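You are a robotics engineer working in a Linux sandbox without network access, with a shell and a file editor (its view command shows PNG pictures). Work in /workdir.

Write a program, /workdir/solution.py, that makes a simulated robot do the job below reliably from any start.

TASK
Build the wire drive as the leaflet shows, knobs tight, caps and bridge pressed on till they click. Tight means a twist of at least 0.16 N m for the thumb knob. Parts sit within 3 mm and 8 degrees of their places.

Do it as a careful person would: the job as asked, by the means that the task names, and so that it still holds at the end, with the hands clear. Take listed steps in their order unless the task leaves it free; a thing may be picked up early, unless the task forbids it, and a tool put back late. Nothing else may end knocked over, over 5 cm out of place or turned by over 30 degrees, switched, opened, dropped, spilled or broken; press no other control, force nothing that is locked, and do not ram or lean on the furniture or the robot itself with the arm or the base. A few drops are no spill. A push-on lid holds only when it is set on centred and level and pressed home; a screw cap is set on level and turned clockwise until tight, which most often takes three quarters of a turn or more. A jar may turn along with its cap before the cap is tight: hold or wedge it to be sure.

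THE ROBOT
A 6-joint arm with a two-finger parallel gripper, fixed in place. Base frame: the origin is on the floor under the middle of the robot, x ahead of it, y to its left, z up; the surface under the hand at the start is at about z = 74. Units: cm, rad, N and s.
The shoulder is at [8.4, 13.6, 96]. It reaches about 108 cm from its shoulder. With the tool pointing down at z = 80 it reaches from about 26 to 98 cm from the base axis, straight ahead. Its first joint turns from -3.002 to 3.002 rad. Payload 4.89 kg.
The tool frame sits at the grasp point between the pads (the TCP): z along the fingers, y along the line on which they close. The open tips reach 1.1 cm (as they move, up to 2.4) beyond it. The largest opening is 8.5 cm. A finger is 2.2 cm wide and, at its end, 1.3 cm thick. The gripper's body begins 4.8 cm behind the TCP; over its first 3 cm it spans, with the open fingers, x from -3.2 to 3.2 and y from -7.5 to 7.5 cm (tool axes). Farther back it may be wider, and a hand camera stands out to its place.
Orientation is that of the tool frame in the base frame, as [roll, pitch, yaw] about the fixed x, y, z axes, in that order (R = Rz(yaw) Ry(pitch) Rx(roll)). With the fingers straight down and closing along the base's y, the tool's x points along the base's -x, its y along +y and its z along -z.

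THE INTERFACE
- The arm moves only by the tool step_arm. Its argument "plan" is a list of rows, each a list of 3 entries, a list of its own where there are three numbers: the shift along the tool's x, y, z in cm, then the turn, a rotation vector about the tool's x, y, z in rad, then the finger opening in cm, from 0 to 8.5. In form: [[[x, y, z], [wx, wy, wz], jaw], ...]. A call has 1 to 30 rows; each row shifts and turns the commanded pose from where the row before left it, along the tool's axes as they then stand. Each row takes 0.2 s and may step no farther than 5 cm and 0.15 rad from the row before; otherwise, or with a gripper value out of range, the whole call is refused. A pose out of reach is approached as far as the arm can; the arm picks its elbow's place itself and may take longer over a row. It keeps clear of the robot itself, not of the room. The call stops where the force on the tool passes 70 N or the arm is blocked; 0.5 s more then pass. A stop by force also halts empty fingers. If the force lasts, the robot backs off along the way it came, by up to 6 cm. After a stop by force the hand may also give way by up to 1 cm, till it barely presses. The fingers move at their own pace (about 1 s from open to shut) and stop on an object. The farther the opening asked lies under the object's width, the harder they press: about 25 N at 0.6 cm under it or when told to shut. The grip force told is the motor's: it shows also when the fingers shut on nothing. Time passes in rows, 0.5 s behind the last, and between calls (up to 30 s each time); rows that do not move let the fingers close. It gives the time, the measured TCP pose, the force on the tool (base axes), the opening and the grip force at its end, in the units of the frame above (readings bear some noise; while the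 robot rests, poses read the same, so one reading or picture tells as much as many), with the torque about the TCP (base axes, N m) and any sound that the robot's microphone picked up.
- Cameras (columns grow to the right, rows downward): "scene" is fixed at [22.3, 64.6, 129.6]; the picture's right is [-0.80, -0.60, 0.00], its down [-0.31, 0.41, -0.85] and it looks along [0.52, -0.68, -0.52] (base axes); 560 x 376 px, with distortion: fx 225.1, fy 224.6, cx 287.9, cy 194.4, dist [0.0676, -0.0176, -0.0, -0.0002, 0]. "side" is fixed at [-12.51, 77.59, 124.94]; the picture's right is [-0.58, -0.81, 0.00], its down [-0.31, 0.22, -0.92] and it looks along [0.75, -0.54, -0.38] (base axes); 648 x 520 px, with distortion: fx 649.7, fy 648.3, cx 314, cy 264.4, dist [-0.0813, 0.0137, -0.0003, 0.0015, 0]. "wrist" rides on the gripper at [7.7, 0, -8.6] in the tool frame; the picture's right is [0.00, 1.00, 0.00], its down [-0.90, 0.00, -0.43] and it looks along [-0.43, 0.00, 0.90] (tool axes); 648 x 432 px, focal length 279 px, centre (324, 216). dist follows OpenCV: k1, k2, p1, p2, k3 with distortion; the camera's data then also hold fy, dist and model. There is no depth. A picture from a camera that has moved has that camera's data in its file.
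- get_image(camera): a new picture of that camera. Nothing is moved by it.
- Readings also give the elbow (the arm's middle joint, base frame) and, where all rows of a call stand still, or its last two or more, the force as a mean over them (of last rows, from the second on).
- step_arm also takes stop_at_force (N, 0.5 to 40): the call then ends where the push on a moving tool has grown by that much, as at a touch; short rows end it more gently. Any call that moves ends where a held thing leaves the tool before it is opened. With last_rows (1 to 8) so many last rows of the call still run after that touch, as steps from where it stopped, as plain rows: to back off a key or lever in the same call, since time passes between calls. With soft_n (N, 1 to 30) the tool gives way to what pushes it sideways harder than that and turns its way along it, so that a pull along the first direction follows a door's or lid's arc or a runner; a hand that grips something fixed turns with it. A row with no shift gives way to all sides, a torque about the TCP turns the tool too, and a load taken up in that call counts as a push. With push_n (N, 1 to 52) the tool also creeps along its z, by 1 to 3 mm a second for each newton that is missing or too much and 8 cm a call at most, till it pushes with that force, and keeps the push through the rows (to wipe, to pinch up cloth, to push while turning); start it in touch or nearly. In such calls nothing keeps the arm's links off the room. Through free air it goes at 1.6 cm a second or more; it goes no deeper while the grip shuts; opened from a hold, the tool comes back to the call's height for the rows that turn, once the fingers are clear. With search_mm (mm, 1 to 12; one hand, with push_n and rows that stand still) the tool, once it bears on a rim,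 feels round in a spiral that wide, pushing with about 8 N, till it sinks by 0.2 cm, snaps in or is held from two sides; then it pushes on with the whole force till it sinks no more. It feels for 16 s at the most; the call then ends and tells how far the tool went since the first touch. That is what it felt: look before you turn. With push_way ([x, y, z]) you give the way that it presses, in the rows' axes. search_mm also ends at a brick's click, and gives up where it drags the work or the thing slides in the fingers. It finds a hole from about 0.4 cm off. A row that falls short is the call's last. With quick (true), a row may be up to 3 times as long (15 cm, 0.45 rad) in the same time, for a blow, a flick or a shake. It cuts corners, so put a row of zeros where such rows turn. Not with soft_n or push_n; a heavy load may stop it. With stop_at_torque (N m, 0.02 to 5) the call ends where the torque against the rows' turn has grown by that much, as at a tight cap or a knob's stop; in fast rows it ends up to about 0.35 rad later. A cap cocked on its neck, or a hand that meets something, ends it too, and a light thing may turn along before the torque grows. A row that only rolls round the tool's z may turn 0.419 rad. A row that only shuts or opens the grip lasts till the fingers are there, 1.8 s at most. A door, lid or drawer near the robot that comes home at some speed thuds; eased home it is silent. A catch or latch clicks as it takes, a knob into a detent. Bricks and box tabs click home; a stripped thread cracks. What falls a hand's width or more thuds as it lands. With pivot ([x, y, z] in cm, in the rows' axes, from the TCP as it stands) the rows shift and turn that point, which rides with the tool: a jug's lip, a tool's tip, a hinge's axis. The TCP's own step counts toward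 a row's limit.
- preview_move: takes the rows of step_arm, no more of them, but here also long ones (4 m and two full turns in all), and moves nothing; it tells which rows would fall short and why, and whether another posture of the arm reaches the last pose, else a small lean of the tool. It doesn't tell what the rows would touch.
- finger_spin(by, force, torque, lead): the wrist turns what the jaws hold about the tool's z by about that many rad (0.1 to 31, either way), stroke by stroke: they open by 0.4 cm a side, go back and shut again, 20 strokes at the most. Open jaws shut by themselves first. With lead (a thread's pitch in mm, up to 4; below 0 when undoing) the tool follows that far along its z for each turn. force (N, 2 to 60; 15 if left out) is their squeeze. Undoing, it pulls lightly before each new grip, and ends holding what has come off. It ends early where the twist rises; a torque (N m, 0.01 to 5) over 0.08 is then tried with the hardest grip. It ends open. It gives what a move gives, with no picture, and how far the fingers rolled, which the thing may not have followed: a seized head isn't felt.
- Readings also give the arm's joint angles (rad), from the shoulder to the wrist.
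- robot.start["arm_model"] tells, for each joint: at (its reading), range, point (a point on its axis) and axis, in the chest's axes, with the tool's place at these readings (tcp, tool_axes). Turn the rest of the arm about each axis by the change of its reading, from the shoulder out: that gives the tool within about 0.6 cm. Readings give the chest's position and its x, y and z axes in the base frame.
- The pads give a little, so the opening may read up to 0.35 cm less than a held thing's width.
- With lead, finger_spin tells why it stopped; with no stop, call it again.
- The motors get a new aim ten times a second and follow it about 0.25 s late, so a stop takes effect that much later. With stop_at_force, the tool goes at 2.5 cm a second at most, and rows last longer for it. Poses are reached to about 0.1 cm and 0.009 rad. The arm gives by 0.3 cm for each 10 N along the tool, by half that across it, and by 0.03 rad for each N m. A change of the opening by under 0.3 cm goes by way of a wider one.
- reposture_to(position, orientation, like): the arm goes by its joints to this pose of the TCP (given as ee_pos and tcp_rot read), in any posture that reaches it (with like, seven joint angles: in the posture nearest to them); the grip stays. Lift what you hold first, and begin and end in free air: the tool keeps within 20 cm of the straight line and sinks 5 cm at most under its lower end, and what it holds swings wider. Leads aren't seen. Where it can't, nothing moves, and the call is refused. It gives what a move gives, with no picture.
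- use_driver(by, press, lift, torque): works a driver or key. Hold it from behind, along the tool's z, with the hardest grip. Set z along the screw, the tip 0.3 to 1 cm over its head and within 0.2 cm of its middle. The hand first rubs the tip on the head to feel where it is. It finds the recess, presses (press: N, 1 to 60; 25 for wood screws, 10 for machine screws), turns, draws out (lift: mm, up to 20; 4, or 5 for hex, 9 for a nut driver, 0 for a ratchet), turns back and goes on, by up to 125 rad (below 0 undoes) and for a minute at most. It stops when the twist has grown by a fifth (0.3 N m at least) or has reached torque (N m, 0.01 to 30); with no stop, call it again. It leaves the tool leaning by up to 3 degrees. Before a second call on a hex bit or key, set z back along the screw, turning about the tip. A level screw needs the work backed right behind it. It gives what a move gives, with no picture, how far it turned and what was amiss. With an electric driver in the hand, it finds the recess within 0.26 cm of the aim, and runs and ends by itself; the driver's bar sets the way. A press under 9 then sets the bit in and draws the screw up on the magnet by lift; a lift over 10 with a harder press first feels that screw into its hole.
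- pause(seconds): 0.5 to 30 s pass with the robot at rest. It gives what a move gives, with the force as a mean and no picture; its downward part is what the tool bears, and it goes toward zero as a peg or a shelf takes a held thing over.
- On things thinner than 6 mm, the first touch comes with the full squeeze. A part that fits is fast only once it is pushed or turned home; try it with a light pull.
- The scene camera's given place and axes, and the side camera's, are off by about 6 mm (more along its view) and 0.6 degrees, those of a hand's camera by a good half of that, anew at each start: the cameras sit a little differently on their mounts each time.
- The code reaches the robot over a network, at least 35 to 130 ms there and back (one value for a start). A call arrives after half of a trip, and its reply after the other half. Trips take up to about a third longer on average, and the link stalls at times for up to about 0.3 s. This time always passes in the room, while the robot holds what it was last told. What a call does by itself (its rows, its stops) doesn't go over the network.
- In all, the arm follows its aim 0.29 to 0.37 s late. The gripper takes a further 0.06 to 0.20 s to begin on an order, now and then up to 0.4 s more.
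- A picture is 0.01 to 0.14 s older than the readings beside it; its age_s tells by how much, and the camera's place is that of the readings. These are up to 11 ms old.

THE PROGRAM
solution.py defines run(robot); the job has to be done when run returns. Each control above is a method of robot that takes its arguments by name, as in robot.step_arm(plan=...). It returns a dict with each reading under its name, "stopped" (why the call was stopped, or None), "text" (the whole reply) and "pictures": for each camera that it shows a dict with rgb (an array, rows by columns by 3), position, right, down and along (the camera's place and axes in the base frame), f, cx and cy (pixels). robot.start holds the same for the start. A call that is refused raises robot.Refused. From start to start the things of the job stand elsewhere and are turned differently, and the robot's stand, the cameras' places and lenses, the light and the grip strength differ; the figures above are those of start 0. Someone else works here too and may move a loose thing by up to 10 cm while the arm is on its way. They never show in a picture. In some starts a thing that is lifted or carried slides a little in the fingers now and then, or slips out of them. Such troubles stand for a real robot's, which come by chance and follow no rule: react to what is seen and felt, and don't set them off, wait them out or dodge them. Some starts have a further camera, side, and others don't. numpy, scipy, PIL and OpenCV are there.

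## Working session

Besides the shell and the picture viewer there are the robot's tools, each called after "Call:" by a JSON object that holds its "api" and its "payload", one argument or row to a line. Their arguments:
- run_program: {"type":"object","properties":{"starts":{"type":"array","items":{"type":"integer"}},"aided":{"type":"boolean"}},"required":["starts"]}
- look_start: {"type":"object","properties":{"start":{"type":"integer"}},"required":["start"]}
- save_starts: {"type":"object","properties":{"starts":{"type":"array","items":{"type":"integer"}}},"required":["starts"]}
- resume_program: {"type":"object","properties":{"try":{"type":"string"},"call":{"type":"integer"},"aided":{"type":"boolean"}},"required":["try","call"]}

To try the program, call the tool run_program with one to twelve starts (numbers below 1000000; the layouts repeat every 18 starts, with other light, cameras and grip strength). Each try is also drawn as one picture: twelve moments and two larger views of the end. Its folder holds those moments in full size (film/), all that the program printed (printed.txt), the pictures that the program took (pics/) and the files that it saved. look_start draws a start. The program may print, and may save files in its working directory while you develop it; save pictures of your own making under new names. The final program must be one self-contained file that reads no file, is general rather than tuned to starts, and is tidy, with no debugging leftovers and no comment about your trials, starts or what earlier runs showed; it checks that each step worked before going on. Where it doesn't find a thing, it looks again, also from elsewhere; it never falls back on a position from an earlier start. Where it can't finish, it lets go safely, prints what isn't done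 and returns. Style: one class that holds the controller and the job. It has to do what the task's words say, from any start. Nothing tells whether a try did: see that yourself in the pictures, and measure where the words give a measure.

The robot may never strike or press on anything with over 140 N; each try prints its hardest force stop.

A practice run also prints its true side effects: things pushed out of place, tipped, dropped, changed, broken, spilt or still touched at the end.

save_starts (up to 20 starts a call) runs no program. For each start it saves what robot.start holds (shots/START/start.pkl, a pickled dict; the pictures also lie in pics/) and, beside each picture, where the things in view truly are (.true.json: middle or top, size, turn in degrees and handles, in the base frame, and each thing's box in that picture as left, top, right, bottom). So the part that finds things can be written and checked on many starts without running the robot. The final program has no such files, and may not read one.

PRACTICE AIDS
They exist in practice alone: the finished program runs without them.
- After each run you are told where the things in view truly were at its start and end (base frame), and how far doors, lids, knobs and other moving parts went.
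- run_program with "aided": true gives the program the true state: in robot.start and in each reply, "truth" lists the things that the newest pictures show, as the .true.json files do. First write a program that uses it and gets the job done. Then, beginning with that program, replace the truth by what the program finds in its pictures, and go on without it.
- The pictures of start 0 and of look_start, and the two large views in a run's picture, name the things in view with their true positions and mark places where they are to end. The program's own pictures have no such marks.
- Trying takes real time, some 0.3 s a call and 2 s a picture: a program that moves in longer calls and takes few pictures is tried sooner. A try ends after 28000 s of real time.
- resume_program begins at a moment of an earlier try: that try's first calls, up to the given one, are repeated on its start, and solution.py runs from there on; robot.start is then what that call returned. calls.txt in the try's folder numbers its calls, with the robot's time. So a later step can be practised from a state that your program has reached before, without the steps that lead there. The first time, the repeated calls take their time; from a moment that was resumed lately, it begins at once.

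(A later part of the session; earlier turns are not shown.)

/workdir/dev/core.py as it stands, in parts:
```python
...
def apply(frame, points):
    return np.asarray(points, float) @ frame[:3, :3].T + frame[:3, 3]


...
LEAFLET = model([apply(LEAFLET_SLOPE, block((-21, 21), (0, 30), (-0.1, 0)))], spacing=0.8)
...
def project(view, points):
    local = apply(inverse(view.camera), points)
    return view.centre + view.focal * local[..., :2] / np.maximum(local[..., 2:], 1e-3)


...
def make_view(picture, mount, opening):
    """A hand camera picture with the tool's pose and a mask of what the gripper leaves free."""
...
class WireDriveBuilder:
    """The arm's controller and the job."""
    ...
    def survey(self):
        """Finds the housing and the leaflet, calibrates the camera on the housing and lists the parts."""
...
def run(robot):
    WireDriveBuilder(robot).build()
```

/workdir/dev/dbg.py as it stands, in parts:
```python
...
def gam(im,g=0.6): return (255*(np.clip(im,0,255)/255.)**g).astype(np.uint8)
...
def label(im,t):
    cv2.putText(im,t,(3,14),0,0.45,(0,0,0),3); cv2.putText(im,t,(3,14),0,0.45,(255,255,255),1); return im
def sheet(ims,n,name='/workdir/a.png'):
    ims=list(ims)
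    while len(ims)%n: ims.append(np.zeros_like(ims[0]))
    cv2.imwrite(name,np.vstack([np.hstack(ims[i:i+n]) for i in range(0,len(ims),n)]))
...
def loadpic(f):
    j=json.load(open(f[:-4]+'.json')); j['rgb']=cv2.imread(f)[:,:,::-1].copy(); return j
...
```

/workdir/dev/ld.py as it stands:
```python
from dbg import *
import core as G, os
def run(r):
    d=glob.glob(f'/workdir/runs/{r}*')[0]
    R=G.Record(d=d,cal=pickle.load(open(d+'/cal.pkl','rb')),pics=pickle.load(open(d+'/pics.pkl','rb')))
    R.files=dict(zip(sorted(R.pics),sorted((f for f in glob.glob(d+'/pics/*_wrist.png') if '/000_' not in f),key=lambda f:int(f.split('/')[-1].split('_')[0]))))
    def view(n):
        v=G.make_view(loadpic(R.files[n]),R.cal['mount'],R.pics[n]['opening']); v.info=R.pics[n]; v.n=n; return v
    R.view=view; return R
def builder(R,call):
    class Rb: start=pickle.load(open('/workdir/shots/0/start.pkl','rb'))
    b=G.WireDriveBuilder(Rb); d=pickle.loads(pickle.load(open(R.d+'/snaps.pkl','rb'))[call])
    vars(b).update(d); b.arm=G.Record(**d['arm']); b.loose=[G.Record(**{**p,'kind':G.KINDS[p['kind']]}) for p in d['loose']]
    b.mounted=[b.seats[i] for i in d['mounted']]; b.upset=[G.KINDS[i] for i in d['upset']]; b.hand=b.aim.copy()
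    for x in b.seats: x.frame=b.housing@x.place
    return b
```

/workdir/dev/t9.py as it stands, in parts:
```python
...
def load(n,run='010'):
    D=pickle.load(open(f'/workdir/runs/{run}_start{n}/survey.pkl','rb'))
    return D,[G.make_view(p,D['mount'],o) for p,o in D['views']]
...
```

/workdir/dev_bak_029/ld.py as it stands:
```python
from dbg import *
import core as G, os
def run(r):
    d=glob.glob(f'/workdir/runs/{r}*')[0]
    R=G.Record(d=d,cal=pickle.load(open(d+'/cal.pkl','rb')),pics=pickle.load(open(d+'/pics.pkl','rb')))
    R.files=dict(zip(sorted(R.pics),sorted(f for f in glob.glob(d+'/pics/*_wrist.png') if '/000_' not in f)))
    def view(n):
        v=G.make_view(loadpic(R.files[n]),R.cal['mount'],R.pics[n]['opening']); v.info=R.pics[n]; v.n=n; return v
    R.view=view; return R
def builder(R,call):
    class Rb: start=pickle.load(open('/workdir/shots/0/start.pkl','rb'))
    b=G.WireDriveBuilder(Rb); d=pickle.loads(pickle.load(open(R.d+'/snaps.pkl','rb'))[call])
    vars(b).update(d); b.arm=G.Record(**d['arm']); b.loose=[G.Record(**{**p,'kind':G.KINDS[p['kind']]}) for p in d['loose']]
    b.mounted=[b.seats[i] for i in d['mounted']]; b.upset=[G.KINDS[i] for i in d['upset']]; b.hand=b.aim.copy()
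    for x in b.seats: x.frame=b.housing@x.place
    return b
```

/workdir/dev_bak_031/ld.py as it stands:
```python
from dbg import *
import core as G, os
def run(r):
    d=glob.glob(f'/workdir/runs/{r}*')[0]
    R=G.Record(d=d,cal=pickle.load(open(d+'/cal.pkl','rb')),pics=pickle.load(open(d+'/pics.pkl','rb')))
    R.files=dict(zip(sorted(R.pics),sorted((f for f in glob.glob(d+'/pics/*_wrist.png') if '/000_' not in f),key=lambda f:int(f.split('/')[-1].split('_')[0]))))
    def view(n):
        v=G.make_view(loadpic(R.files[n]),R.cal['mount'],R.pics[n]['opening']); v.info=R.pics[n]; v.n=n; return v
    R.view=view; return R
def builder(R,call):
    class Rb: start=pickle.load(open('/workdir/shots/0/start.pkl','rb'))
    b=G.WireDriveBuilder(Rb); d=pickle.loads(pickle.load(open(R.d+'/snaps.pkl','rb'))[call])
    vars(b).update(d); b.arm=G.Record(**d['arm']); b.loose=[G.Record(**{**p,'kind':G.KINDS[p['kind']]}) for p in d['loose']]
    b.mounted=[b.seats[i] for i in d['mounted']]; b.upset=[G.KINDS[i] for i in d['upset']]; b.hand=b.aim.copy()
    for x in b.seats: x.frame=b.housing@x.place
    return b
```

Call:
{"api": "run_program", "payload": {
  "starts": [142,143,144,145,146,147,148,149,150,151,152,153]
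}}

```text
start 142: the program did not end by itself; ended at 67 s after 41 calls; force stops 0; side effects: none; picture: runs/034_start142/film.png
truly, at the start (base frame, cm): inlet guide middle [54.6, 69.3, 75.3], turned 68.0 degrees; middle guide middle [67.1, 1.2, 75.3], turned -94.0 degrees; outlet guide middle [36.8, 1.9, 75.3], turned 44.0 degrees; drive roll middle [65.0, 43.1, 74.6], turned 99.0 degrees; left red arm middle [68.3, 51.6, 75.7], turned 2.0 degrees; pressure roll middle [47.4, 30.6, 74.6], turned -175.0 degrees; tensioner middle [60.7, 58.2, 74.9], turned 105.0 degrees; drive roll middle [66.8, -11.6, 74.6], turned 137.0 degrees; right red arm middle [52.2, -25.0, 75.7], turned 102.0 degrees; pressure roll middle [57.6, -6.2, 74.6], turned -27.0 degrees; tensioner middle [75.0, -21.7, 74.9], turned -180.0 degrees; thumb knob middle [70.0, 64.3, 75.0], turned 117.0 degrees; yellow cap middle [56.3, 50.7, 74.6], turned 154.0 degrees; thumb knob middle [54.3, -16.8, 75.0], turned 88.0 degrees; yellow cap middle [55.9, 1.3, 74.6], turned 74.0 degrees; green bridge middle [78.8, 56.7, 74.8], turned 142.0 degrees
truly, at the end (base frame, cm): inlet guide middle [54.6, 69.3, 75.3], turned 68.0 degrees; middle guide middle [67.1, 1.2, 75.3], turned -94.0 degrees; outlet guide middle [36.8, 1.9, 75.3], turned 44.0 degrees; drive roll middle [65.0, 43.1, 74.6], turned 99.0 degrees; left red arm middle [68.3, 51.6, 75.7], turned 2.0 degrees; pressure roll middle [47.4, 30.6, 74.6], turned -175.0 degrees; tensioner middle [60.7, 58.2, 74.9], turned 105.0 degrees; drive roll middle [66.8, -11.6, 74.6], turned 137.0 degrees; right red arm middle [52.2, -25.0, 75.7], turned 102.0 degrees; pressure roll middle [57.6, -6.2, 74.6], turned -27.0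 degrees; tensioner middle [75.0, -21.7, 74.9], turned -180.0 degrees; thumb knob middle [70.0, 64.3, 75.0], turned 117.0 degrees; yellow cap middle [56.3, 50.7, 74.6], turned 154.0 degrees; thumb knob middle [54.3, -16.8, 75.0], turned 88.0 degrees; yellow cap middle [55.9, 1.3, 74.6], turned 74.0 degrees; green bridge middle [78.8, 56.7, 74.8], turned 142.0 degrees

start 143: the program ran to its end; ended at 1265 s after 459 calls; force stops 0; side effects: none; picture: runs/034_start143/film.png
truly, at the start (base frame, cm): inlet guide middle [56.4, 19.5, 75.3], turned -36.0 degrees; middle guide middle [85.8, 19.3, 75.3], turned -7.0 degrees; outlet guide middle [64.3, -6.7, 75.3], turned 147.0 degrees; drive roll middle [82.5, 27.5, 74.6], turned -101.0 degrees; left red arm middle [86.6, 42.9, 75.7], turned 26.0 degrees; pressure roll middle [75.6, 32.5, 74.6], turned -72.0 degrees; tensioner middle [78.9, 61.4, 74.9], turned -66.0 degrees; drive roll middle [62.0, -34.7, 74.6], turned -48.0 degrees; right red arm middle [80.2, -9.4, 75.7], turned -94.0 degrees; pressure roll middle [93.0, -17.6, 74.6], turned -177.0 degrees; tensioner middle [78.4, -24.2, 74.9], turned -120.0 degrees; thumb knob middle [74.4, 48.3, 75.0], turned -143.0 degrees; yellow cap middle [74.6, 71.9, 74.6], turned 175.0 degrees; thumb knob middle [79.3, 5.7, 75.0], turned 125.0 degrees; yellow cap middle [77.2, -36.6, 74.6], turned -86.0 degrees; green bridge middle [59.8, 44.6, 74.8], turned 101.0 degrees
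truly, at the end (base frame, cm): inlet guide middle [71.7, 24.9, 78.3], turned -90.0 degrees; middle guide middle [71.7, 15.0, 78.3], turned -90.0 degrees; outlet guide middle [71.7, 5.1, 78.3], turned 90.0 degrees; drive roll middle [69.7, 19.5, 78.6], turned -150.0 degrees; left red arm middle [74.2, 20.0, 78.7], turned -90.0 degrees; pressure roll middle [73.8, 19.5, 78.6], turned -19.0 degrees; tensioner middle [74.3, 23.6, 79.6], turned -90.0 degrees; drive roll middle [69.7, 10.5, 78.6], turned -30.0 degrees; right red arm middle [74.2, 10.0, 78.7], turned -90.0 degrees; pressure roll middle [73.8, 10.5, 78.6], turned 117.0 degrees; tensioner middle [74.3, 6.4, 79.6], turned -90.0 degrees; thumb knob middle [69.6, 10.5, 80.2], turned 51.0 degrees; yellow cap middle [73.8, 10.5, 79.9], turned 175.0 degrees; thumb knob middle [69.6, 19.5, 80.2], turned 110.0 degrees; yellow cap middle [73.8, 19.5, 79.9], turned -45.0 degrees; green bridge middle [74.5, 15.0, 79.7], turned 90.0 degrees
The wire drive is built.

start 144: the program ran to its end; ended at 1730 s after 502 calls; force stops 0; side effects: none; picture: runs/034_start144/film.png
truly, at the start (base frame, cm): inlet guide middle [74.4, 53.7, 75.3], turned -41.0 degrees; middle guide middle [63.3, 2.7, 75.3], turned -35.0 degrees; outlet guide middle [74.5, 19.0, 75.3], turned 164.0 degrees; drive roll middle [44.7, 41.6, 74.6], turned -28.0 degrees; left red arm middle [73.4, 30.6, 75.7], turned 8.0 degrees; pressure roll middle [63.2, 52.4, 74.6], turned -133.0 degrees; tensioner middle [58.0, 45.1, 74.9], turned 90.0 degrees; drive roll middle [47.5, -12.1, 74.6], turned 169.0 degrees; right red arm middle [49.1, 25.4, 75.7], turned 57.0 degrees; pressure roll middle [76.8, -6.3, 74.6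], turned 83.0 degrees; tensioner middle [70.7, -20.9, 74.9], turned 161.0 degrees; thumb knob middle [85.1, 47.3, 75.0], turned -97.0 degrees; yellow cap middle [60.6, 37.6, 74.6], turned -60.0 degrees; thumb knob middle [56.3, -7.5, 75.0], turned 23.0 degrees; yellow cap middle [58.6, -2.8, 74.6], turned -95.0 degrees; green bridge middle [78.2, 43.1, 74.8], turned -159.0 degrees
truly, at the end (base frame, cm): inlet guide middle [61.7, 29.9, 78.3], turned -90.0 degrees; middle guide middle [61.7, 20.0, 78.3], turned -90.0 degrees; outlet guide middle [61.7, 10.1, 78.3], turned 90.0 degrees; drive roll middle [59.7, 24.5, 78.6], turned -87.0 degrees; left red arm middle [64.2, 25.0, 78.7], turned -90.0 degrees; pressure roll middle [63.8, 24.5, 78.6], turned -155.0 degrees; tensioner middle [64.3, 28.6, 79.6], turned -90.0 degrees; drive roll middle [59.7, 15.5, 78.6], turned -155.0 degrees; right red arm middle [64.2, 15.0, 78.7], turned -90.0 degrees; pressure roll middle [63.7, 15.5, 78.6], turned 19.0 degrees; tensioner middle [64.3, 11.3, 79.6], turned -90.0 degrees; thumb knob middle [59.6, 15.5, 80.2], turned -31.0 degrees; yellow cap middle [63.8, 24.5, 79.9], turned -20.0 degrees; thumb knob middle [59.7, 24.5, 80.2], turned -93.0 degrees; yellow cap middle [63.8, 15.5, 79.9], turned -155.0 degrees; green bridge middle [64.5, 20.0, 79.7], turned 90.0 degrees
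The wire drive is built.

start 145: the program ran to its end; ended at 1396 s after 548 calls; force stops 0; side effects: drive roll1 on the floor; picture: runs/034_start145/film.png
truly, at the start (base frame, cm): inlet guide middle [78.0, 18.2, 75.3], turned -89.0 degrees; middle guide middle [72.9, -12.5, 75.3], turned 163.0 degrees; outlet guide middle [51.7, -25.6, 75.3], turned -123.0 degrees; drive roll middle [62.1, 48.4, 74.6], turned 12.0 degrees; left red arm middle [73.9, 34.7, 75.7], turned 95.0 degrees; pressure roll middle [64.4, 31.3, 74.6], turned 110.0 degrees; tensioner middle [52.7, 33.7, 74.9], turned -68.0 degrees; drive roll middle [52.3, -6.5, 74.6], turned -56.0 degrees; right red arm middle [83.0, -20.4, 75.7], turned -87.0 degrees; pressure roll middle [63.3, -43.8, 74.6], turned -47.0 degrees; tensioner middle [58.2, -37.7, 74.9], turned -96.0 degrees; thumb knob middle [67.8, 55.7, 75.0], turned 135.0 degrees; yellow cap middle [74.0, 17.1, 74.6], turned 114.0 degrees; thumb knob middle [49.9, 10.0, 75.0], turned -100.0 degrees; yellow cap middle [75.1, -17.3, 74.6], turned 119.0 degrees; green bridge middle [79.6, 40.2, 74.8], turned -113.0 degrees
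truly, at the end (base frame, cm): inlet guide middle [66.7, 19.9, 78.3], turned -90.0 degrees; middle guide middle [66.7, 10.0, 78.3], turned -90.0 degrees; outlet guide middle [66.7, 0.1, 78.3], turned 90.0 degrees; drive roll middle [64.7, 14.5, 78.6], turned -30.0 degrees; left red arm middle [73.9, 34.7, 75.7], turned 95.0 degrees; pressure roll middle [64.4, 31.3, 74.6], turned 110.0 degrees; tensioner middle [52.7, 33.7, 74.9], turned -68.0 degrees; drive roll middle [106.5, -75.8, 0.6], turned -26.0 degrees; right red arm middle [83.0, -20.4, 75.7], turned -87.0 degrees; pressure roll middle [63.3, -43.8, 74.6], turned -47.0 degrees; tensioner middle [58.2, -37.7, 74.9], turned -96.0 degrees; thumb knob middle [67.8, 55.7, 75.0], turned 135.0 degrees; thumb knob middle [49.9, 10.0, 75.0], turned -100.0 degrees; yellow cap middle [75.1, -17.3, 74.6], turned 119.0 degrees; green bridge middle [79.6, 40.2, 74.8], turned -113.0 degrees; leaflet middle [95.4, 15.5, 87.3], turned -87.0 degrees
the drive roll slipped out of the fingers
the drive roll lay where the fingers could not take it
the drive roll lay where the fingers could not take it
the drive roll was not found
the drive roll was not found
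the drive roll was not found
the drive roll was not found
the drive roll was not found
Not mounted: drive roll, thumb knob, thumb knob, left red arm, right red arm, green bridge, pressure roll, pressure roll, yellow cap, yellow cap, tensioner, tensioner

start 146: the program ran to its end; ended at 1302 s after 500 calls; force stops 0; side effects: none; picture: runs/034_start146/film.png
truly, at the start (base frame, cm): inlet guide middle [49.9, 43.8, 75.3], turned 174.0 degrees; middle guide middle [72.0, -18.3, 75.3], turned 119.0 degrees; outlet guide middle [83.5, 19.9, 75.3], turned -104.0 degrees; drive roll middle [76.1, 64.9, 74.6], turned -108.0 degrees; left red arm middle [69.0, 43.9, 75.7], turned 140.0 degrees; pressure roll middle [76.4, 33.0, 74.6], turned -30.0 degrees; tensioner middle [92.0, 46.6, 74.9], turned -74.0 degrees; drive roll middle [59.4, 4.9, 74.6], turned -20.0 degrees; right red arm middle [78.0, -0.6, 75.7], turned -100.0 degrees; pressure roll middle [58.9, -5.4, 74.6], turned 11.0 degrees; tensioner middle [55.0, -15.8, 74.9], turned -43.0 degrees; thumb knob middle [83.5, 57.1, 75.0], turned 14.0 degrees; yellow cap middle [76.9, 47.4, 74.6], turned 158.0 degrees; thumb knob middle [77.4, 7.9, 75.0], turned 68.0 degrees; yellow cap middle [63.2, -31.5, 74.6], turned -116.0 degrees; green bridge middle [47.9, 52.8, 74.8], turned 95.0 degrees
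truly, at the end (base frame, cm): inlet guide middle [66.7, 29.9, 78.3], turned -90.0 degrees; middle guide middle [66.7, 20.0, 78.3], turned 90.0 degrees; outlet guide middle [66.7, 10.1, 78.3], turned 90.0 degrees; drive roll middle [64.7, 15.5, 78.6], turned -90.0 degrees; left red arm middle [69.2, 25.0, 78.7], turned -91.0 degrees; pressure roll middle [68.8, 24.5, 78.6], turned -44.0 degrees; tensioner middle [69.3, 11.4, 79.6], turned -90.0 degrees; drive roll middle [64.7, 24.5, 78.6], turned 29.0 degrees; right red arm middle [69.1, 15.0, 78.7], turned -90.0 degrees; pressure roll middle [68.7, 15.5, 78.6], turned -51.0 degrees; tensioner middle [69.3, 28.7, 79.6], turned -90.0 degrees; thumb knob middle [64.7, 15.5, 80.2], turned -2.0 degrees; yellow cap middle [68.8, 24.5, 79.9], turned 138.0 degrees; thumb knob middle [64.7, 24.5, 80.2], turned -68.0 degrees; yellow cap middle [68.7, 15.5, 79.9], turned -157.0 degrees; green bridge middle [69.5, 20.0, 79.7], turned 91.0 degrees
The wire drive is built.

start 147: the program ran to its end; ended at 1458 s after 511 calls; force stops 0; side effects: none; picture: runs/034_start147/film.png
truly, at the start (base frame, cm): inlet guide middle [86.7, 52.0, 75.3], turned -95.0 degrees; middle guide middle [87.1, -38.1, 75.3], turned 143.0 degrees; outlet guide middle [70.3, -50.7, 75.3], turned -79.0 degrees; drive roll middle [67.2, 31.5, 74.6], turned 146.0 degrees; left red arm middle [80.4, 46.2, 75.7], turned 86.0 degrees; pressure roll middle [58.5, 20.2, 74.6], turned -178.0 degrees; tensioner middle [62.3, 49.2, 74.9], turned -107.0 degrees; drive roll middle [81.0, 12.8, 74.6], turned -121.0 degrees; right red arm middle [94.8, -31.2, 75.7], turned 12.0 degrees; pressure roll middle [75.9, -28.2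, 74.6], turned 56.0 degrees; tensioner middle [67.6, -35.0, 74.9], turned 153.0 degrees; thumb knob middle [86.8, 4.7, 75.0], turned -136.0 degrees; yellow cap middle [89.4, 15.6, 74.6], turned 156.0 degrees; thumb knob middle [66.9, -13.5, 75.0], turned -55.0 degrees; yellow cap middle [83.0, -8.8, 74.6], turned 22.0 degrees; green bridge middle [98.3, 37.0, 74.8], turned -177.0 degrees
truly, at the end (base frame, cm): inlet guide middle [71.7, 14.9, 78.3], turned -90.0 degrees; middle guide middle [71.7, 5.0, 78.3], turned 90.0 degrees; outlet guide middle [71.7, -4.9, 78.3], turned 90.0 degrees; drive roll middle [69.7, 0.5, 78.6], turned 90.0 degrees; left red arm middle [74.3, 10.0, 78.7], turned -90.0 degrees; pressure roll middle [73.8, 9.5, 78.6], turned 166.0 degrees; tensioner middle [74.3, 13.6, 79.6], turned -90.0 degrees; drive roll middle [69.7, 9.5, 78.6], turned 150.0 degrees; right red arm middle [74.3, 0.0, 78.7], turned -90.0 degrees; pressure roll middle [73.8, 0.5, 78.6], turned 8.0 degrees; tensioner middle [74.3, -3.6, 79.6], turned -90.0 degrees; thumb knob middle [69.6, 9.5, 80.2], turned 133.0 degrees; yellow cap middle [73.8, 9.5, 79.9], turned 156.0 degrees; thumb knob middle [69.7, 0.5, 80.2], turned -171.0 degrees; yellow cap middle [73.8, 0.5, 79.9], turned -35.0 degrees; green bridge middle [74.5, 5.0, 79.7], turned 89.0 degrees
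the tensioner slipped out of the fingers
The wire drive is built.

start 148: the program ran to its end; ended at 2222 s after 605 calls; force stops 0; side effects: none; picture: runs/034_start148/film.png
truly, at the start (base frame, cm): inlet guide middle [41.5, 23.4, 75.3], turned 123.0 degrees; middle guide middle [69.8, 6.4, 75.3], turned 54.0 degrees; outlet guide middle [72.5, -32.8, 75.3], turned -5.0 degrees; drive roll middle [46.9, 40.2, 74.6], turned 169.0 degrees; left red arm middle [66.8, 17.6, 75.7], turned -110.0 degrees; pressure roll middle [62.2, 38.7, 74.6], turned 179.0 degrees; tensioner middle [43.2, 65.5, 74.9], turned 90.0 degrees; drive roll middle [56.1, -16.0, 74.6], turned -76.0 degrees; right red arm middle [79.3, -22.8, 75.7], turned -64.0 degrees; pressure roll middle [69.5, -9.5, 74.6], turned 80.0 degrees; tensioner middle [56.1, -30.3, 74.9], turned 169.0 degrees; thumb knob middle [49.9, 14.1, 75.0], turned -108.0 degrees; yellow cap middle [51.7, 37.6, 74.6], turned 95.0 degrees; thumb knob middle [61.8, -13.1, 75.0], turned 159.0 degrees; yellow cap middle [47.0, 3.4, 74.6], turned -166.0 degrees; green bridge middle [64.8, 30.8, 74.8], turned -75.0 degrees
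truly, at the end (base frame, cm): inlet guide middle [56.7, 19.9, 78.3], turned -90.0 degrees; middle guide middle [56.7, 10.0, 78.3], turned 90.0 degrees; outlet guide middle [56.7, 0.1, 78.3], turned 90.0 degrees; drive roll middle [54.6, 14.5, 78.6], turned 150.0 degrees; left red arm middle [59.3, 15.0, 78.7], turned -90.0 degrees; pressure roll middle [58.8, 14.5, 78.6], turned 103.0 degrees; tensioner middle [59.3, 18.6, 79.6], turned -90.0 degrees; drive roll middle [54.6, 5.5, 78.6], turned -28.0 degrees; right red arm middle [59.2, 5.0, 78.7], turned -89.0 degrees; pressure roll middle [58.7, 5.5, 78.6], turned 128.0 degrees; tensioner middle [59.3, 1.3, 79.6], turned -90.0 degrees; thumb knob middle [54.7, 5.5, 80.2], turned -122.0 degrees; yellow cap middle [58.8, 14.5, 79.9], turned 75.0 degrees; thumb knob middle [54.7, 14.5, 80.2], turned 44.0 degrees; yellow cap middle [58.8, 5.5, 79.9], turned -173.0 degrees; green bridge middle [59.5, 10.0, 79.7], turned -90.0 degrees
the middle guide slipped out of the fingers
the middle guide slipped out of the fingers
the pressure roll slipped out of the fingers
The wire drive is built.

start 149: the program ran to its end; ended at 1438 s after 552 calls; force stops 0; side effects: none; picture: runs/034_start149/film.png
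truly, at the start (base frame, cm): inlet guide middle [77.6, 49.5, 75.3], turned 178.0 degrees; middle guide middle [64.0, 7.4, 75.3], turned 52.0 degrees; outlet guide middle [70.2, 16.8, 75.3], turned 115.0 degrees; drive roll middle [63.1, 54.9, 74.6], turned 158.0 degrees; left red arm middle [68.1, 77.3, 75.7], turned 152.0 degrees; pressure roll middle [57.0, 77.2, 74.6], turned 108.0 degrees; tensioner middle [59.5, 66.2, 74.9], turned 44.0 degrees; drive roll middle [54.2, 32.0, 74.6], turned -79.0 degrees; right red arm middle [72.8, 5.5, 75.7], turned -36.0 degrees; pressure roll middle [49.7, 16.9, 74.6], turned -64.0 degrees; tensioner middle [52.2, 2.4, 74.9], turned -146.0 degrees; thumb knob middle [78.0, 67.4, 75.0], turned -73.0 degrees; yellow cap middle [68.7, 29.9, 74.6], turned 104.0 degrees; thumb knob middle [51.7, 24.5, 75.0], turned -163.0 degrees; yellow cap middle [49.4, -13.5, 74.6], turned -24.0 degrees; green bridge middle [73.0, 37.1, 74.8], turned 104.0 degrees
truly, at the end (base frame, cm): inlet guide middle [61.7, 34.9, 78.3], turned -90.0 degrees; middle guide middle [61.7, 25.0, 78.3], turned 90.0 degrees; outlet guide middle [61.7, 15.1, 78.3], turned 90.0 degrees; drive roll middle [59.6, 29.5, 78.6], turned 91.0 degrees; left red arm middle [64.3, 30.0, 78.7], turned -90.0 degrees; pressure roll middle [63.8, 20.5, 78.6], turned 166.0 degrees; tensioner middle [64.3, 33.7, 79.6], turned -90.0 degrees; drive roll middle [59.6, 20.5, 78.6], turned -150.0 degrees; right red arm middle [64.3, 20.0, 78.7], turned -89.0 degrees; pressure roll middle [63.8, 29.6, 78.6], turned -121.0 degrees; tensioner middle [64.3, 16.4, 79.6], turned -90.0 degrees; thumb knob middle [59.7, 20.5, 80.2], turned -116.0 degrees; yellow cap middle [63.8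, 20.5, 79.9], turned 154.0 degrees; thumb knob middle [59.7, 29.5, 80.2], turned 38.0 degrees; yellow cap middle [63.8, 29.5, 79.9], turned 16.0 degrees; green bridge middle [64.5, 25.0, 79.7], turned 90.0 degrees
The wire drive is built.

start 150: the program ran to its end; ended at 1768 s after 504 calls; force stops 0; side effects: none; picture: runs/034_start150/film.png
truly, at the start (base frame, cm): inlet guide middle [65.2, 27.6, 75.3], turned -122.0 degrees; middle guide middle [82.6, 7.9, 75.3], turned 151.0 degrees; outlet guide middle [69.3, -27.5, 75.3], turned 26.0 degrees; drive roll middle [73.8, 30.3, 74.6], turned -74.0 degrees; left red arm middle [54.5, 22.7, 75.7], turned -153.0 degrees; pressure roll middle [60.2, 46.3, 74.6], turned 97.0 degrees; tensioner middle [76.6, 39.8, 74.9], turned -106.0 degrees; drive roll middle [87.0, -23.7, 74.6], turned -126.0 degrees; right red arm middle [58.7, -3.5, 75.7], turned 91.0 degrees; pressure roll middle [66.7, -14.1, 74.6], turned 97.0 degrees; tensioner middle [50.4, -39.5, 74.9], turned 2.0 degrees; thumb knob middle [59.7, 52.2, 75.0], turned 156.0 degrees; yellow cap middle [72.6, 24.7, 74.6], turned 71.0 degrees; thumb knob middle [57.5, -31.2, 75.0], turned 96.0 degrees; yellow cap middle [73.8, -21.2, 74.6], turned -150.0 degrees; green bridge middle [53.3, 5.3, 74.8], turned 5.0 degrees
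truly, at the end (base frame, cm): inlet guide middle [66.7, 14.9, 78.3], turned -90.0 degrees; middle guide middle [66.7, 5.0, 78.3], turned 90.0 degrees; outlet guide middle [66.7, -4.9, 78.3], turned 90.0 degrees; drive roll middle [64.7, 9.5, 78.6], turned -30.0 degrees; left red arm middle [69.1, 10.0, 78.7], turned -89.0 degrees; pressure roll middle [68.8, 0.4, 78.6], turned -17.0 degrees; tensioner middle [69.3, 13.6, 79.6], turned -90.0 degrees; drive roll middle [64.6, 0.5, 78.6], turned -30.0 degrees; right red arm middle [69.3, 0.0, 78.7], turned -90.0 degrees; pressure roll middle [68.7, 9.5, 78.6], turned 131.0 degrees; tensioner middle [69.3, -3.6, 79.6], turned -90.0 degrees; thumb knob middle [64.6, 9.5, 80.2], turned -8.0 degrees; yellow cap middle [68.7, 9.5, 79.9], turned 61.0 degrees; thumb knob middle [64.7, 0.5, 80.2], turned 3.0 degrees; yellow cap middle [68.8, 0.5, 79.9], turned 160.0 degrees; green bridge middle [69.5, 5.0, 79.7], turned -90.0 degrees
the drive roll was not between the fingers
The wire drive is built.

start 151: the program ran to its end; ended at 1679 s after 465 calls; force stops 0; side effects: none; picture: runs/034_start151/film.png
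truly, at the start (base frame, cm): inlet guide middle [68.1, 73.1, 75.3], turned 71.0 degrees; middle guide middle [76.1, 19.4, 75.3], turned 67.0 degrees; outlet guide middle [56.6, -5.2, 75.3], turned 156.0 degrees; drive roll middle [84.4, 50.5, 74.6], turned -176.0 degrees; left red arm middle [70.9, 56.9, 75.7], turned -77.0 degrees; pressure roll middle [74.0, 27.9, 74.6], turned -41.0 degrees; tensioner middle [61.3, 71.1, 74.9], turned 2.0 degrees; drive roll middle [44.1, -15.0, 74.6], turned 73.0 degrees; right red arm middle [79.2, -16.3, 75.7], turned 165.0 degrees; pressure roll middle [76.7, -1.3, 74.6], turned 31.0 degrees; tensioner middle [63.1, -27.8, 74.9], turned -17.0 degrees; thumb knob middle [69.3, 42.2, 75.0], turned 131.0 degrees; yellow cap middle [51.8, 54.0, 74.6], turned -41.0 degrees; thumb knob middle [70.1, 5.0, 75.0], turned -100.0 degrees; yellow cap middle [69.0, -7.1, 74.6], turned 53.0 degrees; green bridge middle [43.1, 61.7, 74.8], turned 131.0 degrees
truly, at the end (base frame, cm): inlet guide middle [61.7, 24.9, 78.3], turned -90.0 degrees; middle guide middle [61.7, 15.0, 78.3], turned 90.0 degrees; outlet guide middle [61.7, 5.1, 78.3], turned 90.0 degrees; drive roll middle [59.7, 10.5, 78.6], turned 149.0 degrees; left red arm middle [64.3, 20.0, 78.7], turned -90.0 degrees; pressure roll middle [63.8, 19.5, 78.6], turned -47.0 degrees; tensioner middle [64.3, 23.7, 79.6], turned -90.0 degrees; drive roll middle [59.7, 19.5, 78.6], turned 89.0 degrees; right red arm middle [64.3, 10.0, 78.7], turned -90.0 degrees; pressure roll middle [63.8, 10.5, 78.6], turned -39.0 degrees; tensioner middle [64.3, 6.4, 79.6], turned -90.0 degrees; thumb knob middle [59.7, 19.5, 80.2], turned -36.0 degrees; yellow cap middle [63.8, 19.5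, 79.9], turned -81.0 degrees; thumb knob middle [59.7, 10.5, 80.2], turned -117.0 degrees; yellow cap middle [63.8, 10.5, 79.9], turned -8.0 degrees; green bridge middle [64.5, 15.0, 79.7], turned 90.0 degrees
The wire drive is built.

start 152: the program ran to its end; ended at 1772 s after 486 calls; force stops 0; side effects: none; picture: runs/034_start152/film.png
truly, at the start (base frame, cm): inlet guide middle [71.6, 38.3, 75.3], turned 100.0 degrees; middle guide middle [70.6, -38.6, 75.3], turned 31.0 degrees; outlet guide middle [53.9, -19.2, 75.3], turned -67.0 degrees; drive roll middle [78.4, 15.5, 74.6], turned 141.0 degrees; left red arm middle [70.8, 47.4, 75.7], turned -162.0 degrees; pressure roll middle [49.3, 24.8, 74.6], turned 105.0 degrees; tensioner middle [80.0, 59.3, 74.9], turned 62.0 degrees; drive roll middle [60.9, -8.7, 74.6], turned 51.0 degrees; right red arm middle [76.8, -22.2, 75.7], turned -104.0 degrees; pressure roll middle [75.5, -8.2, 74.6], turned -150.0 degrees; tensioner middle [69.7, -22.6, 74.9], turned -164.0 degrees; thumb knob middle [50.8, 46.7, 75.0], turned -36.0 degrees; yellow cap middle [60.1, 21.9, 74.6], turned 171.0 degrees; thumb knob middle [90.8, -15.3, 75.0], turned 175.0 degrees; green bridge middle [54.5, 3.4, 74.8], turned -124.0 degrees
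truly, at the end (base frame, cm): inlet guide middle [66.7, 19.9, 78.3], turned -90.0 degrees; middle guide middle [66.7, 10.0, 78.3], turned 90.0 degrees; outlet guide middle [66.7, 0.1, 78.3], turned 90.0 degrees; drive roll middle [64.6, 14.5, 78.6], turned 151.0 degrees; left red arm middle [69.2, 15.0, 78.7], turned -90.0 degrees; pressure roll middle [68.7, 14.5, 78.6], turned 99.0 degrees; tensioner middle [69.3, 1.4, 79.6], turned -90.0 degrees; drive roll middle [64.6, 5.5, 78.6], turned 31.0 degrees; right red arm middle [69.2, 5.0, 78.7], turned -90.0 degrees; pressure roll middle [68.7, 5.5, 78.6], turned 157.0 degrees; tensioner middle [69.3, 18.7, 79.6], turned -90.0 degrees; thumb knob middle [64.7, 14.5, 80.2], turned 149.0 degrees; yellow cap middle [68.8, 14.5, 79.9], turned 122.0 degrees; thumb knob middle [64.7, 5.5, 80.2], turned 73.0 degrees; yellow cap middle [68.8, 5.5, 79.9], turned -114.0 degrees; green bridge middle [69.5, 10.0, 79.7], turned -90.0 degrees
The wire drive is built.

start 153: the program ran to its end; ended at 1788 s after 508 calls; force stops 0; side effects: none; picture: runs/034_start153/film.png
truly, at the start (base frame, cm): inlet guide middle [74.8, 39.6, 75.3], turned 59.0 degrees; middle guide middle [78.5, -5.2, 75.3], turned -155.0 degrees; outlet guide middle [56.2, 9.8, 75.3], turned -165.0 degrees; drive roll middle [80.6, 6.5, 74.6], turned 179.0 degrees; left red arm middle [80.6, 58.5, 75.7], turned 37.0 degrees; pressure roll middle [80.9, 28.1, 74.6], turned -90.0 degrees; tensioner middle [55.7, 55.0, 74.9], turned -120.0 degrees; drive roll middle [89.0, -19.4, 74.6], turned 109.0 degrees; right red arm middle [59.7, -9.3, 75.7], turned 133.0 degrees; pressure roll middle [69.0, -19.5, 74.6],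 turned 9.0 degrees; tensioner middle [51.7, -31.1, 74.9], turned -133.0 degrees; thumb knob middle [65.0, 41.8, 75.0], turned -21.0 degrees; yellow cap middle [54.6, 35.5, 74.6], turned -6.0 degrees; thumb knob middle [67.5, -28.3, 75.0], turned 134.0 degrees; yellow cap middle [75.3, 1.5, 74.6], turned 177.0 degrees; green bridge middle [74.5, 20.4, 74.8], turned -61.0 degrees
truly, at the end (base frame, cm): inlet guide middle [66.7, 24.9, 78.3], turned -90.0 degrees; middle guide middle [66.7, 15.0, 78.3], turned -90.0 degrees; outlet guide middle [66.7, 5.1, 78.3], turned 90.0 degrees; drive roll middle [64.7, 19.5, 78.6], turned 150.0 degrees; left red arm middle [69.3, 20.0, 78.7], turned -90.0 degrees; pressure roll middle [68.8, 19.5, 78.6], turned -101.0 degrees; tensioner middle [69.3, 23.6, 79.6], turned -90.0 degrees; drive roll middle [64.7, 10.5, 78.6], turned -150.0 degrees; right red arm middle [69.2, 10.0, 78.7], turned -90.0 degrees; pressure roll middle [68.8, 10.5, 78.6], turned -41.0 degrees; tensioner middle [69.3, 6.4, 79.6], turned -90.0 degrees; thumb knob middle [64.7, 19.5, 80.2], turned 174.0 degrees; yellow cap middle [68.8, 19.5, 79.9], turned -25.0 degrees; thumb knob middle [64.7, 10.5, 80.2], turned 29.0 degrees; yellow cap middle [68.8, 10.5, 79.9], turned -143.0 degrees; green bridge middle [69.5, 15.0, 79.7], turned -90.0 degrees
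the drive roll was not between the fingers
The wire drive is built.
```

```bash
cd /workdir/runs; ls -la --time-style=full-iso 034_start142 | cut -c24-; cat 034_start142/printed.txt | tail -20; tail -5 034_start142/log.txt | cut -c1-300; tail -5 034_start142/calls.txt; ls -la --time-style=full-iso 034_start142/pics | tail -3 | cut -c24-; ls -la --time-style=full-iso 034_start143/pics | sed -n '4,5p;$p' | cut -c24-; free -m
```

```text
ent    4096 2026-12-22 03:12:39.928644321 +0000 .
ent    4096 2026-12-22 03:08:53.292656141 +0000 ..
ent     783 1970-01-01 00:00:00.000000000 +0000 calls.txt
ent    4096 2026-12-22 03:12:39.184644360 +0000 film
ent 1222020 1970-01-01 00:00:00.000000000 +0000 film.png
ent       0 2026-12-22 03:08:16.704658049 +0000 log.txt
ent    4096 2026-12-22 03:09:50.120562083 +0000 pics
ent       0 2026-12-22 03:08:13.445273184 +0000 printed.txt
ent  100841 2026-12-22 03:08:12.013229088 +0000 solution.py
37 60.0 s get_image
38 63.7 s step_arm
39 63.8 s get_image
40 66.7 s step_arm
41 66.7 s get_image
t 363631 1970-01-01 00:00:00.000000000 +0000 047_wrist.png
t    194 1970-01-01 00:00:00.000000000 +0000 049_wrist.json
t 373491 1970-01-01 00:00:00.000000000 +0000 049_wrist.png
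t    273 1970-01-01 00:00:00.000000000 +0000 000_scene.json
t 264053 1970-01-01 00:00:00.000000000 +0000 000_scene.png
t 366416 1970-01-01 00:00:00.000000000 +0000 506_wrist.png
               total        used        free      shared  buff/cache   available
Mem:            3987         448        3508          13         305        3538
Swap:              0           0           0
```

```bash
cd /workdir/runs; awk '/slipped/{f=1} f' 034_start145/log.txt | cut -c1-220 | head -50; grep -B6 -m1 slipped 034_start145/log.txt | cut -c1-220
```

```text
  !! 158 insert the drive roll slipped out of the fingers [64.64  5.61 84.09] t 320.6 None
recover 158 [<drive roll 4.5>]
 . 159 step_arm {}  F [-0.1, 0.1, -0.7] w 2.96 stopped in row 1: the held thing left the tool; the commanded pose is now the measured one 
# 159 [<drive roll 4.5>] t 321.3 cpu 58
  search 159 [drive roll]
   search_housing 159 [drive roll]
    . 160 step_arm {}  F [-0.4, 0.7, -0.2] w 0.0  ['heard: thud, thud']
   study [pic161] + [<pressure roll [92.  39.5 74.6] up1.0 m1.56>] - []
   search_heap 167 [drive roll [pic161 pic163 pic165 pic167]]
    pin_down 184 0.64 ('<drive roll [97.8 36.8 84.6] up0.5 m1.81>', array([-26.8,  30.9,   7.6]), np.float64(61.0), '')
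  nudge 184 [<drive roll [97.8 36.8 84.6] up0.5 m1.81>]
  !! 184 fetch the drive roll lay where the fingers could not take it [93.01 34.84 99.39] t 398.9 None
recover 184 [<drive roll 4.5>]
# 185 [<drive roll 4.5>] t 416.7 cpu 91
  search 185 [drive roll]
   search_heap 191 [drive roll [pic187 pic189 pic191]]
   search_heap 204 [drive roll [pic202 pic204]]
   study [pic206] + [<tensioner [54.1 34.3 74.8] up1.0 m1.70> <thumb knob [67.8 55.6 75.1] up1.0 m1.64> <thumb knob [49.9 10.  75.1] up1.0 m1.64> <pressure roll [64.5 31.3 74.6] up1.0 m1.96> <tensioner [ 59.8 -37.9  74.8
   search_heap 228 [drive roll [pic206 pic208 pic210 pic212 pic214 pic216 pic218 pic220 pic222 pic224 pic226 pic228]]
   search_housing 236 [drive roll]
   search_heap 244 [drive roll [pic238 pic240 pic242 pic244]]
    pin_down 261 0.64 ('<drive roll [97.5 37.  85.1] up0.5 m1.81>', array([-27. ,  30.6,   8.1]), np.float64(61.0), '')
  nudge 261 [<drive roll [97.5 37.  85.1] up0.5 m1.81>]
  !! 261 fetch the drive roll lay where the fingers could not take it [93.18 34.91 99.32] t 629.5 None
recover 261 [<drive roll 4.5>]
# 262 [<drive roll 4.5>] t 646.3 cpu 164
  search 262 [drive roll]
   search_heap 268 [drive roll [pic264 pic266 pic268]]
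   search_heap 281 [drive roll [pic279 pic281]]
   study [pic283] + [<pressure roll [ 63.3 -43.8  74.6] up1.0 m1.96> <tensioner [54.2 34.3 74.8] up1.0 m1.70> <thumb knob [67.8 55.6 75.1] up1.0 m1.56> <tensioner [ 59.8 -37.9  74.8] up1.0 m1.68> <thumb knob [49.9 10.  7
   search_heap 305 [drive roll [pic283 pic285 pic287 pic289 pic291 pic293 pic295 pic297 pic299 pic301 pic303 pic305]]
   search_housing 305 [drive roll]
   search_heap 313 [drive roll [pic307 pic309 pic311 pic313]]
    pin_down 330 0.17 None
   !! 330 search the drive roll was not found [93.79 35.01 99.29] t 829.9 None
recover 330 [<drive roll 4.5>]
# 331 [<drive roll 4.5>] t 837.8 cpu 218
  search 331 [drive roll]
   study [pic333] + [<tensioner [54.1 34.3 74.8] up1.0 m1.69> <thumb knob [49.9  9.9 75.1] up1.0 m1.65> <thumb knob [67.8 55.6 75.1] up1.0 m1.57> <pressure roll [ 63.4 -43.8  74.6] up1.0 m1.91> <pressure roll [64.5 31.3 
   search_heap 355 [drive roll [pic333 pic335 pic337 pic339 pic341 pic343 pic345 pic347 pic349 pic351 pic353 pic355]]
   search_housing 355 [drive roll]
   study [pic357] + [<pressure roll [91.9 39.4 74.6] up1.0 m1.56>] - []
   search_heap 363 [drive roll [pic357 pic359 pic361 pic363]]
    pin_down 380 0.19 None
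   !! 380 search the drive roll was not found [93.83 35.09 99.11] t 955.0 None
recover 380 [<drive roll 4.5>]
# 381 [<drive roll 4.5>] t 963.0 cpu 251
  search 381 [drive roll]
   study [pic383] + [<pressure roll [ 63.4 -43.8  74.6] up1.0 m1.96> <tensioner [54.1 34.3 74.8] up1.0 m1.70> <tensioner [ 59.8 -37.9  74.8] up1.0 m1.68> <thumb knob [67.8 55.6 75.1] up1.0 m1.60> <thumb knob [49.9 10.  7
   search_heap 405 [drive roll [pic383 pic385 pic387 pic389 pic391 pic393 pic395 pic397 pic399 pic401 pic403 pic405]]
  hold 133 True [0.72 0.71] [ 0. -0.  0.] [-0.  0. -0.] 
   . 139 step_arm {'stop_at_force': 8} [ 0.02 -0.01  0.01] F [0.1, 0.1, 0.1] w 4.01 touch 
  lower True [ 0.02 -0.01  0.01] [0.1, 0.1, 0.1] yaw 6
 inspect <drive roll -4.5> 0.72 
# 150 [<drive roll 4.5>] t 303.4 cpu 57
  grasp t 317.1 <drive roll [52.4 -6.5 74.6] up1.0 m1.85> {opening=5.34 mark=2.39 width=3.94} lean 0.0  w 4.01 39.6 
  !! 158 insert the drive roll slipped out of the fingers [64.64  5.61 84.09] t 320.6 None
```

```bash
cd /workdir/dev; dmesg 2>/dev/null | tail -5; cat /sys/fs/cgroup/memory.events /sys/fs/cgroup/memory.max /sys/fs/cgroup/memory.peak 2>/dev/null; cat > w1.py <<'E'
from ld import *
from core import *
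import time,resource,sys,faulthandler
faulthandler.enable()
def rss(t): print(t,round(time.process_time(),1),resource.getrusage(resource.RUSAGE_SELF).ru_maxrss//1024,'MB',flush=True)
d='/workdir/runs/'+sys.argv[1]
files=sorted((f for f in glob.glob(d+'/pics/*_wrist.png') if '/000_' not in f),key=lambda f:int(f.split('/')[-1].split('_')[0]))
print(len(files)); rss('start')
class Rb: start=pickle.load(open('/workdir/shots/0/start.pkl','rb'))
b=WireDriveBuilder(Rb); it=iter(files)
def look_from(hands):
    out=[make_view(loadpic(next(it)),b.mount,0) for h in hands]; rss('look'); return out
b.look_from=look_from; b.move=lambda *a,**k:None
st=b.study
def study(v): rss('before study'); st(v); rss('after study'); print(len(b.loose)); raise SystemExit
b.study=study
b.survey()
E
python w1.py 034_start142; for d in ../runs/034_*; do echo $d $(stat -c %y $d/solution.py $d/log.txt $d/film.png | cut -c12-19); done
```

```text
20
start 1.8 84 MB
look 2.0 141 MB
look 12.6 294 MB
before study 17.0 356 MB
after study 43.1 380 MB
16
../runs/034_start142 03:08:12 03:08:16 00:00:00
../runs/034_start143 03:08:11 03:30:09 00:00:00
../runs/034_start144 03:08:29 03:40:14 00:00:00
../runs/034_start145 03:08:53 03:37:40 00:00:00
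../runs/034_start146 03:08:12 03:31:16 00:00:00
../runs/034_start147 03:08:12 03:35:42 00:00:00
../runs/034_start148 03:08:30 03:47:11 00:00:00
../runs/034_start149 03:08:51 03:34:41 00:00:00
../runs/034_start150 03:08:50 03:39:33 00:00:00
../runs/034_start151 03:08:49 03:39:17 00:00:00
../runs/034_start152 03:08:30 03:39:38 00:00:00
../runs/034_start153 03:08:32 03:40:14 00:00:00
```

```bash
cd /workdir/runs; sed -n 154,163p 034_start145/calls.txt; ls 034_start145/film; grep -h -B1 -A3 'slipped' 034_start14[78]/log.txt | cut -c1-200 | grep -E '!!|heard'; grep -h 'slipped' 0[23]*/log.txt | grep '!!' | sed 's/stopped in row/row/' | cut -c1-130 | tail -32
```

```text
154 314.2 s step_arm
155 315.9 s step_arm
156 315.9 s get_image
157 317.1 s step_arm
158 320.6 s step_arm
159 321.3 s step_arm
160 328.1 s step_arm
161 328.2 s get_image
162 331.9 s step_arm
163 332.0 s get_image
00_0s.png
01_44s.png
02_105s.png
03_150s.png
04_220s.png
05_309s.png
06_417s.png
07_587s.png
08_830s.png
09_1102s.png
10_1237s.png
11_1396s.png
  !! 439 insert the tensioner slipped out of the fingers [56.87 50.87 80.19] t 1215.6 stopped in row 3: the held thing left the tool; the commanded pose is now the measured one
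  !! 96 insert the middle guide slipped out of the fingers [56.63  9.74 82.1 ] t 260.7 stopped in row 26: the held thing left the tool; the commanded pose is now the measured one
   !! 123 set_down the middle guide slipped out of the fingers [48.34 30.86 78.41] t 398.9 None
  !! 424 insert the pressure roll slipped out of the fingers [61.72 35.68 85.51] t 1692.2 stopped in row 8: the held thing left the tool; the commanded pose is now the measured one
  !! 359 insert the pressure roll slipped out of the fingers [ 69.37 -14.13  85.65] t 1032.0 row 13: the held thing left the tool;
  !! 384 insert the pressure roll slipped out of the fingers [ 68.29 -10.24  85.52] t 1093.2 row 12: the held thing left the tool;
  !! 148 insert the drive roll slipped out of the fingers [73.74  8.35 85.5 ] t 316.1 row 17: the held thing left the tool; the co
  !! 155 insert the drive roll slipped out of the fingers [55.98  3.2  85.62] t 322.3 row 16: the held thing left the tool; the co
  !! 445 insert the yellow cap slipped out of the fingers [67.69 47.98 85.69] t 1230.2 row 13: the held thing left the tool; the c
  !! 128 insert the drive roll slipped out of the fingers [58.46 34.5  85.79] t 271.4 row 12: the held thing left the tool; the co
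  !! 186 insert the drive roll slipped out of the fingers [60.19  5.57 85.48] t 435.5 row 14: the held thing left the tool; the co
  !! 136 insert the drive roll slipped out of the fingers [62.4  44.12 85.5 ] t 285.4 row 8: the held thing left the tool; the com
  !! 493 insert the tensioner slipped out of the fingers [61.28 -5.54 85.93] t 1371.6 row 20: the held thing left the tool; the co
  !! 475 insert the tensioner slipped out of the fingers [55.49 -2.68 85.78] t 1286.6 row 14: the held thing left the tool; the co
  !! 69 insert the inlet guide slipped out of the fingers [73.34 19.71 86.52] t 169.6 row 13: the held thing left the tool; the co
   !! 357 set_down the right red arm slipped out of the fingers [ 92.94 -30.38  86.62] t 1116.9 row 7: the held thing left the too
  !! 576 insert the tensioner slipped out of the fingers [64.48 26.12 85.75] t 1642.1 row 17: the held thing left the tool; the co
  !! 648 insert the tensioner slipped out of the fingers [63.23 26.91 85.65] t 1937.2 row 10: the held thing left the tool; the co
  !! 674 insert the tensioner slipped out of the fingers [62.76 28.04 85.69] t 2038.5 row 9: the held thing left the tool; the com
 !! 133 insert the left red arm slipped out of the fingers [72.71 29.66 86.73] t 266.1 row 8: the held thing left the tool; the co
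  !! 86 insert the middle guide slipped out of the fingers [ 68.45 -10.48  86.58] t 184.6 row 18: the held thing left the tool; th
  !! 110 insert the outlet guide slipped out of the fingers [ 57.97 -12.42  86.52] t 233.5 row 13: the held thing left the tool; t
  !! 282 insert the left red arm slipped out of the fingers [69.08 20.12 86.76] t 899.4 row 18: the held thing left the tool; the 
  !! 222 insert the thumb knob slipped out of the fingers [74.07  2.3  85.79] t 464.2 row 8: the held thing left the tool; the com
   !! 559 grasp the tensioner slipped out of the fingers [ 65.98 -18.07  78.31] t 1512.2 None
  !! 364 insert the pressure roll slipped out of the fingers [73.74 -3.53 85.77] t 999.4 row 12: the held thing left the tool; the
  !! 102 insert the outlet guide slipped out of the fingers [ 76.8  -11.55  86.47] t 214.3 row 7: the held thing left the tool; th
  !! 126 insert the outlet guide slipped out of the fingers [72.33 10.64 86.49] t 272.7 row 17: the held thing left the tool; the 
  !! 232 insert the thumb knob slipped out of the fingers [64.74 55.64 85.96] t 515.2 row 12: the held thing left the tool; the co
   !! 392 set_down the thumb knob slipped out of the fingers [71.93 54.14 85.58] t 1096.4 row 8: the held thing left the tool; the
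  !! 315 set_down the yellow cap slipped out of the fingers [ 63.42 -28.55  77.8 ] t 759.8 row 27: the held thing left the tool; t
  !! 158 insert the drive roll slipped out of the fingers [64.64  5.61 84.09] t 320.6 None
  !! 439 insert the tensioner slipped out of the fingers [56.87 50.87 80.19] t 1215.6 row 3: the held thing left the tool; the com
  !! 96 insert the middle guide slipped out of the fingers [56.63  9.74 82.1 ] t 260.7 row 26: the held thing left the tool; the c
   !! 123 set_down the middle guide slipped out of the fingers [48.34 30.86 78.41] t 398.9 None
  !! 424 insert the pressure roll slipped out of the fingers [61.72 35.68 85.51] t 1692.2 row 8: the held thing left the tool; the
```

```bash
cd /workdir/dev; cat > w1.py <<'E'
from ld import *
from core import *
from ld import run
R=run('034_start145'); print(R.cal['leaflet'].round(2))
ims=[]
for n in (161,163,178,184):
    v=R.view(n); im=gam(v.image,0.7)[:,:,::-1].copy()
    for p in project(v,apply(R.cal['leaflet'],LEAFLET.points)): cv2.circle(im,tuple(np.clip(p,-999,999).astype(int).tolist()),1,(0,0,255),-1)
    for q in ((92,39.5,74.6),(97.8,36.8,84.6)): cv2.circle(im,tuple(project(v,np.array(q)).astype(int).tolist()),16,(0,255,0),1)
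    ims.append(label(im,str(n)))
sheet(ims,2)
E
python w1.py
```

```text
[[ 0.05  1.    0.   86.28]
 [-1.    0.05  0.   15.32]
 [ 0.    0.    1.   74.  ]
 [ 0.    0.    0.    1.  ]]
```

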